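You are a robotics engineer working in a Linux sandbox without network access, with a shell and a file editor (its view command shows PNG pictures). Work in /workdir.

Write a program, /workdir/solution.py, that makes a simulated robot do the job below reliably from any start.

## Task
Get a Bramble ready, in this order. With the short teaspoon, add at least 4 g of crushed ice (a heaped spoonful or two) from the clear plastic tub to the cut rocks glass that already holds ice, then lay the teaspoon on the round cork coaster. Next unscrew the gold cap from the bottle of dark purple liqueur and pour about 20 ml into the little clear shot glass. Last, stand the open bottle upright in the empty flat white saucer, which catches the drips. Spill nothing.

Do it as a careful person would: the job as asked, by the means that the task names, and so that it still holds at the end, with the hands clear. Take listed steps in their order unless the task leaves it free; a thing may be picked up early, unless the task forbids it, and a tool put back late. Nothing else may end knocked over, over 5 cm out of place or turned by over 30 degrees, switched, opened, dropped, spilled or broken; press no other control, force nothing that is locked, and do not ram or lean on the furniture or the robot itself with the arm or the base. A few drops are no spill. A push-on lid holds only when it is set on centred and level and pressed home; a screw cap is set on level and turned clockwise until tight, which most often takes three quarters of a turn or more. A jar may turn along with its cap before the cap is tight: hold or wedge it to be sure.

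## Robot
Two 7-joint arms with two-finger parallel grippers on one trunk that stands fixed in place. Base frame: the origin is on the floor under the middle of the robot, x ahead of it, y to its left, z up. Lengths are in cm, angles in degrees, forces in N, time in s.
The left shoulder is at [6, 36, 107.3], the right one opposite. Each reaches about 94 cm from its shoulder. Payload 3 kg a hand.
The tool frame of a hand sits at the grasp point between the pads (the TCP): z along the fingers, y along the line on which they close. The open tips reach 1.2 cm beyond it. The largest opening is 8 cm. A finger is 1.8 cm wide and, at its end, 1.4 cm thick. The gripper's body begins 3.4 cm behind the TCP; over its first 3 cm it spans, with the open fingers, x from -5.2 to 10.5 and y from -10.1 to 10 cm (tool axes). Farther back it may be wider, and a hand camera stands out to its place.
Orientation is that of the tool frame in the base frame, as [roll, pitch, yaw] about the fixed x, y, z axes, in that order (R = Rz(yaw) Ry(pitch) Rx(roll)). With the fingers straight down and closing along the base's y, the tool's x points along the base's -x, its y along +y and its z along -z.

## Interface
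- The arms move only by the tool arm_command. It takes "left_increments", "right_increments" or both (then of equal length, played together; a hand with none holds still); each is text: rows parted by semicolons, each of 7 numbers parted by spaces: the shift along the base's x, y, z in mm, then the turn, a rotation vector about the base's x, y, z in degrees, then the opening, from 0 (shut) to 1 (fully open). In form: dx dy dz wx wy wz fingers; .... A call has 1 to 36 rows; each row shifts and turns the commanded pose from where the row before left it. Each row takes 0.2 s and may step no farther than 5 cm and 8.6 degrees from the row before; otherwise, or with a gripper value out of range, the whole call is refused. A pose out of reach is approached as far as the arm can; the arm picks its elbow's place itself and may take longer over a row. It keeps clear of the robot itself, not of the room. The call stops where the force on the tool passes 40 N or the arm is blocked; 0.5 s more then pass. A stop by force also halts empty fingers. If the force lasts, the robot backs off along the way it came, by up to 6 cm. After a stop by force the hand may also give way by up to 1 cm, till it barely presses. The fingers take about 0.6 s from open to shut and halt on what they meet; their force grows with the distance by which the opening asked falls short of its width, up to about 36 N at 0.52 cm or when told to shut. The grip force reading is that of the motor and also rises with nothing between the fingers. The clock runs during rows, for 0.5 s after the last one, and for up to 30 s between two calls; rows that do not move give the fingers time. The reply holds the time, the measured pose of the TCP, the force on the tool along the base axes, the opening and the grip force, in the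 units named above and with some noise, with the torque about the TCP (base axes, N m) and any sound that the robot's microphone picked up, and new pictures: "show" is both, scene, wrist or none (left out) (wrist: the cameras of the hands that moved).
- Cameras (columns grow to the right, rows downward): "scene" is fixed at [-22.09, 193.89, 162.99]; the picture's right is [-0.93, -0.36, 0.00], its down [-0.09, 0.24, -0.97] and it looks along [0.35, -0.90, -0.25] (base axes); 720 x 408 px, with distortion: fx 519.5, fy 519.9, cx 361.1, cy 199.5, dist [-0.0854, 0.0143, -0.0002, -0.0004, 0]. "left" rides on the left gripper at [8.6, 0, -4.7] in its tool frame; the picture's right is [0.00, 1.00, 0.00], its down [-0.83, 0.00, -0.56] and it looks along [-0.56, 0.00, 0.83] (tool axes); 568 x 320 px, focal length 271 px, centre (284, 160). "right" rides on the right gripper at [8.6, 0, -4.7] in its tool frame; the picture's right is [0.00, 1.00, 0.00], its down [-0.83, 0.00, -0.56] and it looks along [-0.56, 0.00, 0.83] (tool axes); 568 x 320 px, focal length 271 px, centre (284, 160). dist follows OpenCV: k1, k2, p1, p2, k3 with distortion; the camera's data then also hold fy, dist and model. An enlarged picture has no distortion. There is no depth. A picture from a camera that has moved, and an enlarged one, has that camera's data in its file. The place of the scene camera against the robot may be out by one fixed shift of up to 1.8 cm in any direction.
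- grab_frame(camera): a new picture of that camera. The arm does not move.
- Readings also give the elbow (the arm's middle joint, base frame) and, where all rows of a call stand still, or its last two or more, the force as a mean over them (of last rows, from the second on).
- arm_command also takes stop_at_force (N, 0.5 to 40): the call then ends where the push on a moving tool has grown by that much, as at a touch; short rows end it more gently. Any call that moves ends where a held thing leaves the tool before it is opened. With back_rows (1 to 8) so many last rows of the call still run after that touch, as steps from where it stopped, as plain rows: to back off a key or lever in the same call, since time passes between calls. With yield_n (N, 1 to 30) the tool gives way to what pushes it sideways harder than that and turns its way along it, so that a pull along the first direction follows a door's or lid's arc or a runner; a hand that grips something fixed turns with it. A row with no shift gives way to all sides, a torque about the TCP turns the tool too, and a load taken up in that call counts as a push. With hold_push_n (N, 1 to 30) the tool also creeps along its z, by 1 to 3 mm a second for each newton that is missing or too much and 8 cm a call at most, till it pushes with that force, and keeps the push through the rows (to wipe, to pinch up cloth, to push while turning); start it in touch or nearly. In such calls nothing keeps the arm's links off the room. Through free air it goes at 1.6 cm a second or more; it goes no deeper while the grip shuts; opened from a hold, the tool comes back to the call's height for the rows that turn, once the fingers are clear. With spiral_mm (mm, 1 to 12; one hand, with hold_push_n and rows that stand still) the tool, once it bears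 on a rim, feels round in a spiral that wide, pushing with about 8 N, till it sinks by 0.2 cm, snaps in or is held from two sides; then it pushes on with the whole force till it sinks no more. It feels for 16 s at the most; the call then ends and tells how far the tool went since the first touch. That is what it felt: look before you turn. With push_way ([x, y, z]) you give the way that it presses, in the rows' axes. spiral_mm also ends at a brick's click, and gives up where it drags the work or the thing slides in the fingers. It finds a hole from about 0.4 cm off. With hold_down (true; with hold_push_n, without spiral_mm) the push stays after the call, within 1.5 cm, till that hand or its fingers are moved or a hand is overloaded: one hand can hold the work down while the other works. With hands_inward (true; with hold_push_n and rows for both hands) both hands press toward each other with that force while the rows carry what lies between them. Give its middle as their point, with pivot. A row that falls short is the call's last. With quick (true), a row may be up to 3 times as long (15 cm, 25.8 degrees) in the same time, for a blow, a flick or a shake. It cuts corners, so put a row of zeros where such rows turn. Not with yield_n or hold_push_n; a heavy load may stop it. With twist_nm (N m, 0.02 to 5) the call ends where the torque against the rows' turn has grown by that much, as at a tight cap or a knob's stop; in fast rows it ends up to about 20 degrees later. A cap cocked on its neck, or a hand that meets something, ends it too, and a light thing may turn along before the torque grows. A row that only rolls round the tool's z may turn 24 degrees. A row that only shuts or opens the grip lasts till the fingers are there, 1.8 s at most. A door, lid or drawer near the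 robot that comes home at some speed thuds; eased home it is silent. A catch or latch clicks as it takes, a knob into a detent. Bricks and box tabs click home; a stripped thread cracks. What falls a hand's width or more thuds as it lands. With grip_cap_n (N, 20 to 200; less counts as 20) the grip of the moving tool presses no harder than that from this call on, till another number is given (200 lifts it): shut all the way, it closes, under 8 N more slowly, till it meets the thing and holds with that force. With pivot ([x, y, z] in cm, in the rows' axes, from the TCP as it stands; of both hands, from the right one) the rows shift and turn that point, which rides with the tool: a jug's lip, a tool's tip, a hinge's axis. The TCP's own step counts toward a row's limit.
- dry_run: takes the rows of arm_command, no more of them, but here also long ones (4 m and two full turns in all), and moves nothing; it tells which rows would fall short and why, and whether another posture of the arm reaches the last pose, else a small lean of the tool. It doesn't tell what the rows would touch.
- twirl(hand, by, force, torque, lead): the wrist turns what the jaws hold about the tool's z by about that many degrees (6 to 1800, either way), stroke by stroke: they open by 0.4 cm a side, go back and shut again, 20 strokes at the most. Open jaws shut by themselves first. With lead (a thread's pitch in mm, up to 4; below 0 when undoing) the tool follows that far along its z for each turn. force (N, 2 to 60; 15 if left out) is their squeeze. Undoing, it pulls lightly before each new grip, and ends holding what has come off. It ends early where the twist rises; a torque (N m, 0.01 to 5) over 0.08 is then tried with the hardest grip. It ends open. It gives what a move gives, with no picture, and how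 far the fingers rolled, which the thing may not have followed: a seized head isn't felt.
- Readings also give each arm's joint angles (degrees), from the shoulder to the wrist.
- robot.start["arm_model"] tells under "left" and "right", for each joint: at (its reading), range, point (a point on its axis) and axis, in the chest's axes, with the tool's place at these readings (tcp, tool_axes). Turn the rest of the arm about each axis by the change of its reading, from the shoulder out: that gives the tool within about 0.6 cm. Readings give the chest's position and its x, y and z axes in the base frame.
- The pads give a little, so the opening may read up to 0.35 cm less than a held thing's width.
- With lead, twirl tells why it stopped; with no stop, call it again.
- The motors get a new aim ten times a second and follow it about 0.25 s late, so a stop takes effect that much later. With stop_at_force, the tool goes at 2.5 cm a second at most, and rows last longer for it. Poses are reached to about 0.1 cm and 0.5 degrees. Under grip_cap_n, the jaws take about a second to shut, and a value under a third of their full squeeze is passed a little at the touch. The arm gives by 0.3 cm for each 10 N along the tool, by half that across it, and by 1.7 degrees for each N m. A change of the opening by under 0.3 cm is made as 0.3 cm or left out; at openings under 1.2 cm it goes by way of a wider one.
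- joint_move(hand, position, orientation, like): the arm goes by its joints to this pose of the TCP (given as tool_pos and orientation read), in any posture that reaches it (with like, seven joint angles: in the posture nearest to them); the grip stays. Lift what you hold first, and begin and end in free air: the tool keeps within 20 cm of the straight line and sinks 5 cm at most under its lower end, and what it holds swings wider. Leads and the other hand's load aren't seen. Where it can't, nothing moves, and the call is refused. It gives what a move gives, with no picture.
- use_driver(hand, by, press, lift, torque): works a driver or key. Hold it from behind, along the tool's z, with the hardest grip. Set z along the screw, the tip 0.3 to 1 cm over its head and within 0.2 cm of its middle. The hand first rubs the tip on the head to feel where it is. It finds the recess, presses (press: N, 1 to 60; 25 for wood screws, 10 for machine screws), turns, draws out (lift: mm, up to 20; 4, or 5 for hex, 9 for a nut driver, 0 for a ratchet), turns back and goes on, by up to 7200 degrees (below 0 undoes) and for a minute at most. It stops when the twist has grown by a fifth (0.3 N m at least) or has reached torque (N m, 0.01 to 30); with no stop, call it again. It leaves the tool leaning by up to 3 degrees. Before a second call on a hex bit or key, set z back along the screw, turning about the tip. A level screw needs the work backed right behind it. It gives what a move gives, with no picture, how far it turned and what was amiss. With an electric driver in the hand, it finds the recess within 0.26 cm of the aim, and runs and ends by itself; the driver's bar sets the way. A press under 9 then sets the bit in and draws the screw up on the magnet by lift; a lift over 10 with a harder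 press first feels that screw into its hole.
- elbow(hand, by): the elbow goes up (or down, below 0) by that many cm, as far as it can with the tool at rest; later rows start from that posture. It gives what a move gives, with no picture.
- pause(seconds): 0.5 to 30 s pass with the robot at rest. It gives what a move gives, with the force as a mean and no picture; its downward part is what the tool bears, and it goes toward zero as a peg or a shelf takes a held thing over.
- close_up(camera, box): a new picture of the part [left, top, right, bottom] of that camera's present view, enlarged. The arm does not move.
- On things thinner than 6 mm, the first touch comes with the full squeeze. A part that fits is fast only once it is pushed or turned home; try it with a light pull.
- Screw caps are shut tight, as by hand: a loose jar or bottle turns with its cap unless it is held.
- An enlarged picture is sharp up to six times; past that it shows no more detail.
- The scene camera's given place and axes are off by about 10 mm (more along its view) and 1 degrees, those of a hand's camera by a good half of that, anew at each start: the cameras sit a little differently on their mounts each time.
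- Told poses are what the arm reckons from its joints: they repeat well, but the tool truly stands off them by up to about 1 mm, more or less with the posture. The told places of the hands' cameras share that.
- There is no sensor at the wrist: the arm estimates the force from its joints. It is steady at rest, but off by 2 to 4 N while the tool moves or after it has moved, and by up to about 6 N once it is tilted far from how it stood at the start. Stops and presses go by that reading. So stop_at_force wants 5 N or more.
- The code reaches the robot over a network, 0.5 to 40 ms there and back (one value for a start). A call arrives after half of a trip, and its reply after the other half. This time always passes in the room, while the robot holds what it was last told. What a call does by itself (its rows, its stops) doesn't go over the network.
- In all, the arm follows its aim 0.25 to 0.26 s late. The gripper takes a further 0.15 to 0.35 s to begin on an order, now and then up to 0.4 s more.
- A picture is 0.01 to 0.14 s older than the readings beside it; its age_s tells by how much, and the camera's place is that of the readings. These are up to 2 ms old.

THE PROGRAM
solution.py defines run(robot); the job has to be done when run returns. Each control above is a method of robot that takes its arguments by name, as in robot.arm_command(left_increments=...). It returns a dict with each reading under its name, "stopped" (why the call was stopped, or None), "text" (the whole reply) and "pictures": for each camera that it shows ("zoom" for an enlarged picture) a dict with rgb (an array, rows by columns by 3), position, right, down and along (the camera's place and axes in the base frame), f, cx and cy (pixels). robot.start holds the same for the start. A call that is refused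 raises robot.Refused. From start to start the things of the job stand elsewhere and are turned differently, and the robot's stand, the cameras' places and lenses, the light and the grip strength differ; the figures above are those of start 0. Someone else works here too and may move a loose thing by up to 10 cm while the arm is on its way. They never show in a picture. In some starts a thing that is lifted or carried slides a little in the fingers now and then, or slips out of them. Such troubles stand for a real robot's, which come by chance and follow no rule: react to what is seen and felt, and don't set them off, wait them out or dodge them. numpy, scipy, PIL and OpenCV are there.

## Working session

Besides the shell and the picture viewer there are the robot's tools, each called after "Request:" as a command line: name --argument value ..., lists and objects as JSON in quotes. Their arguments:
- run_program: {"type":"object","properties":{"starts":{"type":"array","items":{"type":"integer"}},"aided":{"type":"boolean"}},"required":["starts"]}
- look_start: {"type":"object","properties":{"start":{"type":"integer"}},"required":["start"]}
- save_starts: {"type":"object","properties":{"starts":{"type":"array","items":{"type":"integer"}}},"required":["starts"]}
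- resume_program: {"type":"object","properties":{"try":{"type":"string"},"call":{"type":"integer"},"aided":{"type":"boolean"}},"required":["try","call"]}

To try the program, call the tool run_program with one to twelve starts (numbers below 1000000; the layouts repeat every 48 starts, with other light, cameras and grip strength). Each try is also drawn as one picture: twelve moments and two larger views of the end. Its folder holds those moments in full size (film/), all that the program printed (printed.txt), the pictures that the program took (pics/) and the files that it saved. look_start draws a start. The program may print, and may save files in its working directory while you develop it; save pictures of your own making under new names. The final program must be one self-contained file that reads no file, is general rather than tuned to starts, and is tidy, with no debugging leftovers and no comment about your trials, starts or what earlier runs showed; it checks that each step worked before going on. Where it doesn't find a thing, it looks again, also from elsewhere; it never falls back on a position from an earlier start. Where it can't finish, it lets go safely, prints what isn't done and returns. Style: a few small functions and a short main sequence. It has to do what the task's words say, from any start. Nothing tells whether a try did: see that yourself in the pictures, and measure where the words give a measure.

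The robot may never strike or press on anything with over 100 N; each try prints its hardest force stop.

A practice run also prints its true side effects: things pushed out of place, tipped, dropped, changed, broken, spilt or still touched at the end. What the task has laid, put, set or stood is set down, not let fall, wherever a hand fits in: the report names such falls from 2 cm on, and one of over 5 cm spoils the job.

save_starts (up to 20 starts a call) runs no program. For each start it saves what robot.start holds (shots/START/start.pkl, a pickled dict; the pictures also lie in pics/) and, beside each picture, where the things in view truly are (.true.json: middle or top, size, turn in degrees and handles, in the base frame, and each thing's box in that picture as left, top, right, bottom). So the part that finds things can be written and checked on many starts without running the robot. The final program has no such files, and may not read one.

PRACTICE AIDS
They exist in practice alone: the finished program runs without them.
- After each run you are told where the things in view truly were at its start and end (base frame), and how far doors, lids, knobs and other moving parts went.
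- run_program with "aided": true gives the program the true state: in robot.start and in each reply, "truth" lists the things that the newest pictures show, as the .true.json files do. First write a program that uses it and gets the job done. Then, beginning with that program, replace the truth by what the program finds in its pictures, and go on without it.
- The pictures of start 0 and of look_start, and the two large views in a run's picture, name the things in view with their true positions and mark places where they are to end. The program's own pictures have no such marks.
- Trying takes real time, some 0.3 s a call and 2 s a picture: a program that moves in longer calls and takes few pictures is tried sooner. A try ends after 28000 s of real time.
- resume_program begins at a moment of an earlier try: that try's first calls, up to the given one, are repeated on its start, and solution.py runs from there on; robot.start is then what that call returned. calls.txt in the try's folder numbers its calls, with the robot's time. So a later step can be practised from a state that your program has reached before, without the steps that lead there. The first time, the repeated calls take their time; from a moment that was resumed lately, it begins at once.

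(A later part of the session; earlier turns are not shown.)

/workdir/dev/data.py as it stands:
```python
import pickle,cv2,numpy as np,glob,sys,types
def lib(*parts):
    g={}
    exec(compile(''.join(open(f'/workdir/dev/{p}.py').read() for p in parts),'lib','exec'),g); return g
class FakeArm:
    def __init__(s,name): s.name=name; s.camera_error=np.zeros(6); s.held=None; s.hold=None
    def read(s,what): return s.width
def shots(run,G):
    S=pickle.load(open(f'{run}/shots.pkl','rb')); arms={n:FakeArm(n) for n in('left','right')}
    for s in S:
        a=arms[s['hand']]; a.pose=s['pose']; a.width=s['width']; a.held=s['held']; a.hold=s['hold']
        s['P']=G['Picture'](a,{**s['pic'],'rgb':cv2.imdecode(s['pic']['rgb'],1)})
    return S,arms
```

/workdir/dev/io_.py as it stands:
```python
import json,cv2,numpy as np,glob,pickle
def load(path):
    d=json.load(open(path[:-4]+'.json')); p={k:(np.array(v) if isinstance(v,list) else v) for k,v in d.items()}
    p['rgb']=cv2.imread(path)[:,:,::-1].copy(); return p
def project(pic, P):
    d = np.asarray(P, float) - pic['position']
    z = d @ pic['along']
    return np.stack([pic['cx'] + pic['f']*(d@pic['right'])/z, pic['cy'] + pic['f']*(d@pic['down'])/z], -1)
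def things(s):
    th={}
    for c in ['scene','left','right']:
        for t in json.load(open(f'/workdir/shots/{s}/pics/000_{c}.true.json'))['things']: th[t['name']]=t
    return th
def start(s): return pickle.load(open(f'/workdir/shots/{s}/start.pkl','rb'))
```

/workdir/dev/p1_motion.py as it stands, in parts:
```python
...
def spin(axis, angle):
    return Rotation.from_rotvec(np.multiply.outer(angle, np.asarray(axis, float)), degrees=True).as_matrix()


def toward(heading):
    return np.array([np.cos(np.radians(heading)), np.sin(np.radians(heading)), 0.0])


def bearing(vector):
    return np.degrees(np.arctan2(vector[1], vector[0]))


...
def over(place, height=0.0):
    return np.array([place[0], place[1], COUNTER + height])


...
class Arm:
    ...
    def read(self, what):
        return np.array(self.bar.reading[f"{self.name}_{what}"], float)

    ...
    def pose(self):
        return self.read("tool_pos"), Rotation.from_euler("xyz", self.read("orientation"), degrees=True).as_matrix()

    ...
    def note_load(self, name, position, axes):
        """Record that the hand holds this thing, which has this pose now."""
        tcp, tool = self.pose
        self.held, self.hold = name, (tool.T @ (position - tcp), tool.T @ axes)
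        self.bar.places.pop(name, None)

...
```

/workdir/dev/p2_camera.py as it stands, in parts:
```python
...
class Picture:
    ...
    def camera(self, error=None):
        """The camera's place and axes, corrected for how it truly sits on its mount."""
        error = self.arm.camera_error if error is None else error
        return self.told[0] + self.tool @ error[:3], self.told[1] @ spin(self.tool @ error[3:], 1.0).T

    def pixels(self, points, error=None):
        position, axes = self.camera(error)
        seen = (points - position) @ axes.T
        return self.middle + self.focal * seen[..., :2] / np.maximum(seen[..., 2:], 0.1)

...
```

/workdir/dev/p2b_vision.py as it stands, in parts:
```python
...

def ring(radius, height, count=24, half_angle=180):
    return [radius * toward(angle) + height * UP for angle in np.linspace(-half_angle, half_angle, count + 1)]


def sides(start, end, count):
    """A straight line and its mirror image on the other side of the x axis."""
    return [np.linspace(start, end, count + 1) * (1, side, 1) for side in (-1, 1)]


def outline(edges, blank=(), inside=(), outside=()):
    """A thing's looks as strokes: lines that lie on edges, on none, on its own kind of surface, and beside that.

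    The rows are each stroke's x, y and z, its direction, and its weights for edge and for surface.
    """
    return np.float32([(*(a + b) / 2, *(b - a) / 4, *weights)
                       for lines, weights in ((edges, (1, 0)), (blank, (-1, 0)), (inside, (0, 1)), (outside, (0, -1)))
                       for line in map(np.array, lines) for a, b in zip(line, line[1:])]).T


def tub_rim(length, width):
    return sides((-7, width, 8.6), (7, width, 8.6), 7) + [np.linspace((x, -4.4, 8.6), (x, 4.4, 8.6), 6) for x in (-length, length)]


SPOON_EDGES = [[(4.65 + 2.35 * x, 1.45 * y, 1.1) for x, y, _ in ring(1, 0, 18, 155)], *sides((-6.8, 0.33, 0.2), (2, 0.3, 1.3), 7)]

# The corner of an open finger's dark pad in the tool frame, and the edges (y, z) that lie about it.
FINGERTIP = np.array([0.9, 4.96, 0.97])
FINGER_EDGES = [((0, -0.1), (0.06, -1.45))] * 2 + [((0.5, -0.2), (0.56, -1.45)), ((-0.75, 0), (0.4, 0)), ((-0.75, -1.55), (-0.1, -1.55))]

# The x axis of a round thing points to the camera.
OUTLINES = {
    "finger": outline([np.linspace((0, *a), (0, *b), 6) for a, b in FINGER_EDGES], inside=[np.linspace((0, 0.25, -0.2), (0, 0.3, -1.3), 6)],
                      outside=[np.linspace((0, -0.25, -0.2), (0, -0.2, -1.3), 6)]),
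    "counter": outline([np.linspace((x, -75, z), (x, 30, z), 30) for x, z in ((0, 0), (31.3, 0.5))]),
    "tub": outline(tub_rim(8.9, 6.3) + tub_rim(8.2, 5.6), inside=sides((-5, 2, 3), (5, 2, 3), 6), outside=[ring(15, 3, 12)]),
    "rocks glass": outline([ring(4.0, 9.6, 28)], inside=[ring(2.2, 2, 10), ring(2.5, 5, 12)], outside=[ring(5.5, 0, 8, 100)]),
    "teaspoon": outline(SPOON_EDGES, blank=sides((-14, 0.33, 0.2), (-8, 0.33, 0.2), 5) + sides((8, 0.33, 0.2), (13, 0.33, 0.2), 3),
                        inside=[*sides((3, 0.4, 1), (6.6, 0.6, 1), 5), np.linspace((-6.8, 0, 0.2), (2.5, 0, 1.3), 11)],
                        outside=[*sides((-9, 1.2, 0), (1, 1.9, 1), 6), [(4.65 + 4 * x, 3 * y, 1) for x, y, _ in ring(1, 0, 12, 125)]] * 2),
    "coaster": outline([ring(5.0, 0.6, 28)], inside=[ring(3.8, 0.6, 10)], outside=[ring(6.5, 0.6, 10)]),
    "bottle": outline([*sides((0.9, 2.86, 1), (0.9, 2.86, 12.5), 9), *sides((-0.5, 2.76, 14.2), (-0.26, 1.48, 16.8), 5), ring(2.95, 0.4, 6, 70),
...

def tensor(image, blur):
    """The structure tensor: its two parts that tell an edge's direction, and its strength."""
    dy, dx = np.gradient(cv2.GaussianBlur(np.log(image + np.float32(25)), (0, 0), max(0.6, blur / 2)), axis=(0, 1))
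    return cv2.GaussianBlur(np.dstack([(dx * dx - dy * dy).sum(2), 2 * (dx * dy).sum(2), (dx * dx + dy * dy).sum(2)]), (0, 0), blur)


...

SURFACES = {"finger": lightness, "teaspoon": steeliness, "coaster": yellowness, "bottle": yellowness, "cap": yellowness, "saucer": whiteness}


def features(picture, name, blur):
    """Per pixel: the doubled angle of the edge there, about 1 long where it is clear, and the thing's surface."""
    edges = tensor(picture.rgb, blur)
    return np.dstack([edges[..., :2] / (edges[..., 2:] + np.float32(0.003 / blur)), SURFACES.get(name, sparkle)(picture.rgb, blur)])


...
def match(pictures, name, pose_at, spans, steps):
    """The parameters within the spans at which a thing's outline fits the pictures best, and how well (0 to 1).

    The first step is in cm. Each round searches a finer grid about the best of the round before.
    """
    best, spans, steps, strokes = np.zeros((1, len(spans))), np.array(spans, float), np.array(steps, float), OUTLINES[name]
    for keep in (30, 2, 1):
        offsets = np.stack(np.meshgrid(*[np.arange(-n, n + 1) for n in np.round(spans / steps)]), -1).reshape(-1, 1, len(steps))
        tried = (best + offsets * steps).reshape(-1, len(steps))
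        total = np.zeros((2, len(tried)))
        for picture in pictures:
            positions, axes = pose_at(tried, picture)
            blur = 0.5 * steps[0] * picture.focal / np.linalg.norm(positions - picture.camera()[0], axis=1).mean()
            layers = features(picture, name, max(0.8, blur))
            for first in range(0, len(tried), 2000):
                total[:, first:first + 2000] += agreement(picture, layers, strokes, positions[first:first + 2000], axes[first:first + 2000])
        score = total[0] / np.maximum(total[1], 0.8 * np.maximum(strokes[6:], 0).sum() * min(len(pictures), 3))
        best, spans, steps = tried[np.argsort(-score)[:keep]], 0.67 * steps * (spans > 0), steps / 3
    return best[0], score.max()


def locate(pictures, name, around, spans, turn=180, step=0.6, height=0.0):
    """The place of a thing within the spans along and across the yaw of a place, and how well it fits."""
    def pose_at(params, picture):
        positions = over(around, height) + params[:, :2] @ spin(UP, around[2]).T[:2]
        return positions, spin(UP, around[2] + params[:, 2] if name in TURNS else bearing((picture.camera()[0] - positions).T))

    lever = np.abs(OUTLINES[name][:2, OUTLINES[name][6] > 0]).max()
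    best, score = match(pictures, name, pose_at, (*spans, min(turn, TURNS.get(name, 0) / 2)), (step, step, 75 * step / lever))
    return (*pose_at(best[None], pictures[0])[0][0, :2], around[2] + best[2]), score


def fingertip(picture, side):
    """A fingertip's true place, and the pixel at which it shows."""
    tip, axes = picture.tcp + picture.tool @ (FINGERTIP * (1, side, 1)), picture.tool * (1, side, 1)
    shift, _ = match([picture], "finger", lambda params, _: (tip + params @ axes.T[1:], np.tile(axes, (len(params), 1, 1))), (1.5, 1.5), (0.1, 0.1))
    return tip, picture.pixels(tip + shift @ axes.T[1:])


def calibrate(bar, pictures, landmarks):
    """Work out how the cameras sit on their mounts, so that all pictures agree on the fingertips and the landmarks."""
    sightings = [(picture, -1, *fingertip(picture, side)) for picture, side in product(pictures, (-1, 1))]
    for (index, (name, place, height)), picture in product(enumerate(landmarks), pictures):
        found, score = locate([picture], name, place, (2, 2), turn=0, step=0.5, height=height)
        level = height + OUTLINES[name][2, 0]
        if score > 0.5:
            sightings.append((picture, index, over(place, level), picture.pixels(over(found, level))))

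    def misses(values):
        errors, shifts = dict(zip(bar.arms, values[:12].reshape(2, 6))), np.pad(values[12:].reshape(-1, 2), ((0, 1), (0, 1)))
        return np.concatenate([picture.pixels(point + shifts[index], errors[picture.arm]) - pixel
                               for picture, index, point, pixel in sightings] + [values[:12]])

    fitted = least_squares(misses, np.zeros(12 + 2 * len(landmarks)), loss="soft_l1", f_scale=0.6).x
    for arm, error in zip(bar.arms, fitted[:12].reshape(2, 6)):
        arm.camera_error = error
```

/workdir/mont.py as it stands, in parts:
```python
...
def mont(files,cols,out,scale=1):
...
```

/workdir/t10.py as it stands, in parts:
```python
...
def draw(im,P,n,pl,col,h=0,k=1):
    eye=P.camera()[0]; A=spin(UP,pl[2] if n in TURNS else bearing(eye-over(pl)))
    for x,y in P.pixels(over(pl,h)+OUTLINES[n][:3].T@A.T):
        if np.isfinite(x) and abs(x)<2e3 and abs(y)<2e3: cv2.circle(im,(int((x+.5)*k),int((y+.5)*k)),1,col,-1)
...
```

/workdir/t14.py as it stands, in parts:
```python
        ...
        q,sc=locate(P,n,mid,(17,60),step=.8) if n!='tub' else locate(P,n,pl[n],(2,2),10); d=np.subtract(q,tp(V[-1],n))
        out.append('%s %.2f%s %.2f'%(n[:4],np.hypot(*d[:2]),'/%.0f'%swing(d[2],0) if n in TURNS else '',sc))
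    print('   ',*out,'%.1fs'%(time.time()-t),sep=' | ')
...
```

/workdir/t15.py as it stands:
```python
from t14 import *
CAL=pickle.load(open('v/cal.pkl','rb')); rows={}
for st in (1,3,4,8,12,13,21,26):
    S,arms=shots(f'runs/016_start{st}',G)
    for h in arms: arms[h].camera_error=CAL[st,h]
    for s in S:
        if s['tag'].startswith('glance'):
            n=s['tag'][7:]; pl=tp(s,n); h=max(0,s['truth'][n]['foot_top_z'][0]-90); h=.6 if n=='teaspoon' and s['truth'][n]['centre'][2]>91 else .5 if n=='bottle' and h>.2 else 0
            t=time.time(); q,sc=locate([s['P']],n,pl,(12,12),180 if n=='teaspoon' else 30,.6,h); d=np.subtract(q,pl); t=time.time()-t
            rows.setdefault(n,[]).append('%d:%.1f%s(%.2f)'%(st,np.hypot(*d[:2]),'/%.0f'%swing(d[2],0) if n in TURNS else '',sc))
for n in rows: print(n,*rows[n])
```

```bash
cd /workdir; python3 - <<'E'
p='dev/p2b_vision.py'; s=open(p).read()
i=s.index('def ring('); j=s.index('def tensor(')
s=s[:i]+'''def ring(radius, height, count=24, half_angle=180):
    return np.array([radius * toward(angle) + height * UP for angle in np.linspace(-half_angle, half_angle, count + 1)])


def bowl(length, width, count, half_angle=160):
    """An egg shape about the middle of the teaspoon's bowl."""
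    return [(4.75 + length * x, width * y * (1 - 0.08 * x), 1.1) for x, y, _ in ring(1, 0, count, half_angle)]


def line(start, end, count):
    return np.linspace(start, end, count + 1)


def sides(start, end, count):
    """A straight line and its mirror image on the other side of the x axis."""
    return [line(start, end, count) * (1, side, 1) for side in (-1, 1)]


def tub_rim(length, width):
    return sides((-7, width, 8.6), (7, width, 8.6), 7) + [line((x, -4.4, 8.6), (x, 4.4, 8.6), 5) for x in (-length, length)]


def outline(edges, blank=(), inside=(), outside=()):
    """A thing's looks as strokes: lines that lie on edges, on none, on its own kind of surface, and beside that.

    The rows are each stroke's x, y and z, its direction, and its weights for edge and for surface.
    """
    return np.float32([(*(a + b) / 2, *(b - a) / 4, *weights)
                       for lines, weights in ((edges, (1, 0)), (blank, (-1, 0)), (inside, (0, 1)), (outside, (0, -1)))
                       for points in map(np.array, lines) for a, b in zip(points, points[1:])]).T


# The corner of an open finger's dark pad in the tool frame, and the edges (y, z) that lie about it.
FINGERTIP = np.array([0.9, 4.96, 0.97])
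FINGER_EDGES = [((0, -0.1), (0.06, -1.45))] * 2 + [((0.5, -0.2), (0.56, -1.45)), ((-0.75, 0), (0.4, 0)), ((-0.75, -1.55), (-0.1, -1.55))]

# The x axis of a round thing points to the camera.
ROUND = [name for name, (length, width, *_) in SHAPES.items() if length == width]
OUTLINES = {
    "finger": outline([line((0, *a), (0, *b), 5) for a, b in FINGER_EDGES],
                      inside=[line((0, 0.25, -0.2), (0, 0.3, -1.3), 5)], outside=[line((0, -0.25, -0.2), (0, -0.2, -1.3), 5)]),
    "counter": outline([line((x, -75, z), (x, 30, z), 29) for x, z in ((0, 0), (31.3, 0.5))]),
    "lemon board": outline([line((-8, 0, 1), (8, 0, 1), 12), *(line((x, -2, 1.5), (x, -12, 1.5), 5) for x in (-9.2, 9.2))],
                           inside=[line((-7, y, 2), (7, y, 2), 5) for y in (-1, -8)], outside=[line((-7, 3, 0), (7, 3, 0), 8)]),
    "tub": outline(tub_rim(8.9, 6.3) + tub_rim(8.2, 5.6), inside=sides((-5, 2, 3), (5, 2, 3), 6), outside=[ring(15, 3, 12)]),
    "rocks glass": outline([ring(4.0, 9.6, 28)], inside=[ring(2.2, 2, 10), ring(2.5, 5, 12)], outside=[ring(5.5, 0, 8, 100)]),
    "teaspoon": outline([bowl(2.25, 1.42, 18), *sides((-6.8, 0.33, 0.2), (2, 0.3, 1.3), 7)],
                        blank=sides((-14, 0.33, 0.2), (-8, 0.33, 0.2), 5) + sides((8, 0.33, 0.2), (13, 0.33, 0.2), 3),
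                        inside=[*sides((3, 0.4, 1), (6.6, 0.6, 1), 5), line((-6.8, 0, 0.2), (2.5, 0, 1.3), 10)],
                        outside=[*sides((-9, 1.2, 0), (1, 1.9, 1), 6), bowl(3.9, 3, 12, 125)] * 2),
    "empty bowl": outline([bowl(2.25, 1.4, 30), *sides((-0.5, 0.24, 1.1), (2, 0.2, 1.4), 4)], outside=[bowl(1.65, 0.92, 16)]),
    "coaster": outline([ring(5.0, 0.6, 28)], inside=[ring(3.8, 0.6, 10)], outside=[ring(6.5, 0.6, 10)]),
    "bottle": outline([*sides((0.9, 2.86, 1), (0.9, 2.86, 12.5), 9), *sides((-0.5, 2.76, 14.2), (-0.26, 1.48, 16.8), 5),
                       ring(2.95, 0.4, 6, 70), ring(1.5, 20.4, 8, 70), ring(1.45, 22.6, 10)],
                      inside=[ring(1.5, 20.4, 4, 70), ring(1.5, 22, 4, 70)]),
    "neck": outline([ring(1.15, 22.3, 16), ring(1.55, 20.4, 20), *sides((0, 1.15, 17.5), (0, 1.15, 22), 5)], inside=[ring(1.45, 20.35, 12, 110)]),
    "cap": outline([ring(1.5, 2, 16), *sides((0, 1.55, 0.2), (0, 1.55, 1.8), 3)], inside=[ring(1.4, 1, 8, 70)]),
    "shot glass": outline([ring(2.35, 6.0), *sides((0, 1.95, 1.3), (0, 2.45, 5.8), 3)]),
    "saucer": outline([ring(6.7, 1.7, 28)], inside=[ring(5.5, 1.5, 10)], outside=[ring(8.2, 1.5, 10)]),
}


'''+s[j:]
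i=s.index('SURFACES = {'); j=s.index('def features(')
s=s[:i]+'''SURFACES = {"finger": lightness, "teaspoon": steeliness, "saucer": whiteness,
            **dict.fromkeys(("lemon board", "coaster", "bottle", "neck", "cap"), yellowness)}


'''+s[j:]
s=s.replace('''            positions, axes = pose_at(tried, picture)
            blur = 0.5 * steps[0] * picture.focal / np.linalg.norm(positions - picture.camera()[0], axis=1).mean()
''','''            positions, axes = pose_at(tried)
            to_eye = picture.camera()[0] - positions
            if name in ROUND:
                axes = axes @ spin(UP, bearing((to_eye[:, None] @ axes)[:, 0].T))
            blur = 0.5 * steps[0] * picture.focal / np.linalg.norm(to_eye, axis=1).mean()
''')
s=s.replace("ROUND = [name for name, (length, width, *_) in SHAPES.items() if length == width]",'ROUND = ("rocks glass", "coaster", "bottle", "neck", "cap", "shot glass", "saucer")')
i=s.index('def locate('); j=s.index('def calibrate(')
s=s[:i]+'''def locate(pictures, name, around, spans, turn=180, step=0.6, height=0.0):
    """The place of a thing within the spans along and across the yaw of a place, and how well it fits."""
    def pose_at(params):
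        return over(around, height) + params[:, :2] @ spin(UP, around[2]).T[:2], spin(UP, around[2] + params[:, 2])

    lever = np.abs(OUTLINES[name][:2, OUTLINES[name][6] > 0]).max()
    turn = 0 if name in ROUND else min(turn, 90) if name == "tub" else turn
    best, score = match(pictures, name, pose_at, (*spans, turn), (step, step, 75 * step / lever))
    return (*pose_at(best[None])[0][0, :2], around[2] + best[2]), score


def shifted(pictures, name, position, axes, spans, step):
    """Where an outline truly is that is expected at this pose, within the spans along its axes, and how well it fits."""
    shift, score = match(pictures, name, lambda params: (position + params @ axes.T, np.tile(axes, (len(params), 1, 1))), spans, [step] * 3)
    return position + axes @ shift, score


def refit(holder, picture, name, slide, spans):
    """Allow for a load that has slid along one of its axes and pivoted between the pads; returns whether it was seen."""
    def pose_at(params):
        tool = holder.pose[1] @ spin((0, 1, 0), params[:, 1])
        return holder.pose[0] + tool @ holder.hold[0] + params[:, :1] * (tool @ holder.hold[1][:, slide]), tool @ holder.hold[1]

    best, score = match([picture], name, pose_at, spans, (0.15, spans[1] / 8))
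    if score > 0.3:
        holder.note_load(holder.held, *(part[0] for part in pose_at(best[None])))
    return score > 0.3


'''+s[j:]
s=s.replace('''    sightings = [(picture, -1, *fingertip(picture, side)) for picture, side in product(pictures, (-1, 1))]
''','''    sightings = []
    for picture, side in product(pictures, (-1, 1)):
        tip = picture.tcp + picture.tool @ (FINGERTIP * (1, side, 1))
        found, _ = shifted([picture], "finger", tip, picture.tool * (1, side, 1), (0, 1.8, 1.8), 0.1)
        sightings.append((picture, -1, tip, picture.pixels(found)))
''').replace("(2, 2), turn=0, step=0.5","(2.5, 2.5), turn=0, step=0.5")
open(p,'w').write(s)
E
sed -i 's/if n in TURNS else/if n in ("tub","teaspoon") else/g' t10.py t14.py t15.py
cat > t35.py <<'E'
from t14 import *
CAL=pickle.load(open('v/cal.pkl','rb')); ims=[]
for st in (3,8,12,21):
    S,arms=shots(f'runs/016_start{st}',G)
    for h in arms: arms[h].camera_error=CAL[st,h]
    s=[s for s in S if s['tag']=='cap'][0]; foot=np.array(s['truth']['cap']['centre'])-UP; P=s['P']
    q,sc=shifted([P],'cap',foot,np.eye(3),(1.5,1.5,2),.2); q2,sc2=shifted([P],'cap',foot,np.eye(3),(1.5,1.5,0),.2); print(st,'cap',P.tool.T@(q-foot),'%.2f'%sc,P.tool.T@(q2-foot),'%.2f'%sc2)
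    im=P.rgb[...,::-1].copy(); draw(im,P,'cap',(*foot[:2],0),(0,255,0),foot[2]-90); ims.append(cv2.resize(im[100:260,142:426],None,fx=2,fy=2))
    for s in [s for s in S if s['tag']=='lip'][:1]+[s for s in S if s['tag']=='level'][:1]:
        P=s['P']; H=types.SimpleNamespace(pose=s['other'][0],hold=s['other'][2],held='bottle'); got=[]; H.note_load=lambda n,p,a:got.append((p,a))
        p0,a0=H.pose[0]+H.pose[1]@H.hold[0],H.pose[1]@H.hold[1]
        ok=refit(H,P,'neck',2,(2.5,10)); p,a=got[0] if ok else (p0,a0); T=s['truth']['bottle']
        print('   ',s['tag'],ok,'lip change',a0.T@(p+a[:,2]*22.3-p0-a0[:,2]*22.3),'centre err',a.T@(p+a[:,2]*11.15-T['centre']),'tilt %.1f true %.0f'%(np.degrees(np.arccos(a[2,2])),T['tilt']))
        im=P.rgb[...,::-1].copy(); A=a@spin(UP,bearing(a.T@(P.camera()[0]-p)))
        for x,y in P.pixels(p+OUTLINES['neck'][:3].T@A.T): cv2.circle(im,(int(x+.5),int(y+.5)),1,(0,255,0),-1)
        ims.append(im[::-1,::-1].copy())
mont(ims,3,'v/a.png')
E
python3 t35.py
```

```text
3 cap [ 0.29 -0.04 -0.22] 0.91 [ 0.18 -0.04 -0.  ] 0.91
    lip True lip change [ 0.09 -0.   -0.  ] centre err [-0.07 -0.02  0.02] tilt 70.3 true 70
    level True lip change [ 0.16 -0.   -0.12] centre err [-0.11 -0.03 -0.11] tilt 80.8 true 80
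8 cap [ 0.29 -0.05 -0.16] 0.92 [ 0.22 -0.05 -0.  ] 0.92
    lip True lip change [ 0.44 -0.   -0.15] centre err [ 0.15 -0.04  0.16] tilt 71.8 true 71
    level True lip change [ 0.35 -0.    0.01] centre err [ 0.14 -0.04  0.29] tilt 81.7 true 82
12 cap [-0.24 -0.01  0.04] 0.81 [-0.21 -0.01 -0.  ] 0.81
    lip True lip change [-0.27 -0.   -0.51] centre err [ 0.01  0.02 -0.05] tilt 68.9 true 70
    level True lip change [-0.18 -0.   -0.56] centre err [ 0.05  0.05 -0.03] tilt 79.1 true 80
21 cap [0.26 0.   0.04] 0.87 [0.29 0.01 0.  ] 0.87
    lip True lip change [-0.03 -0.    0.03] centre err [0.02 0.04 0.05] tilt 69.8 true 70
    level True lip change [0.1  0.   0.05] centre err [ 0.05 -0.05  0.13] tilt 80.8 true 80
```

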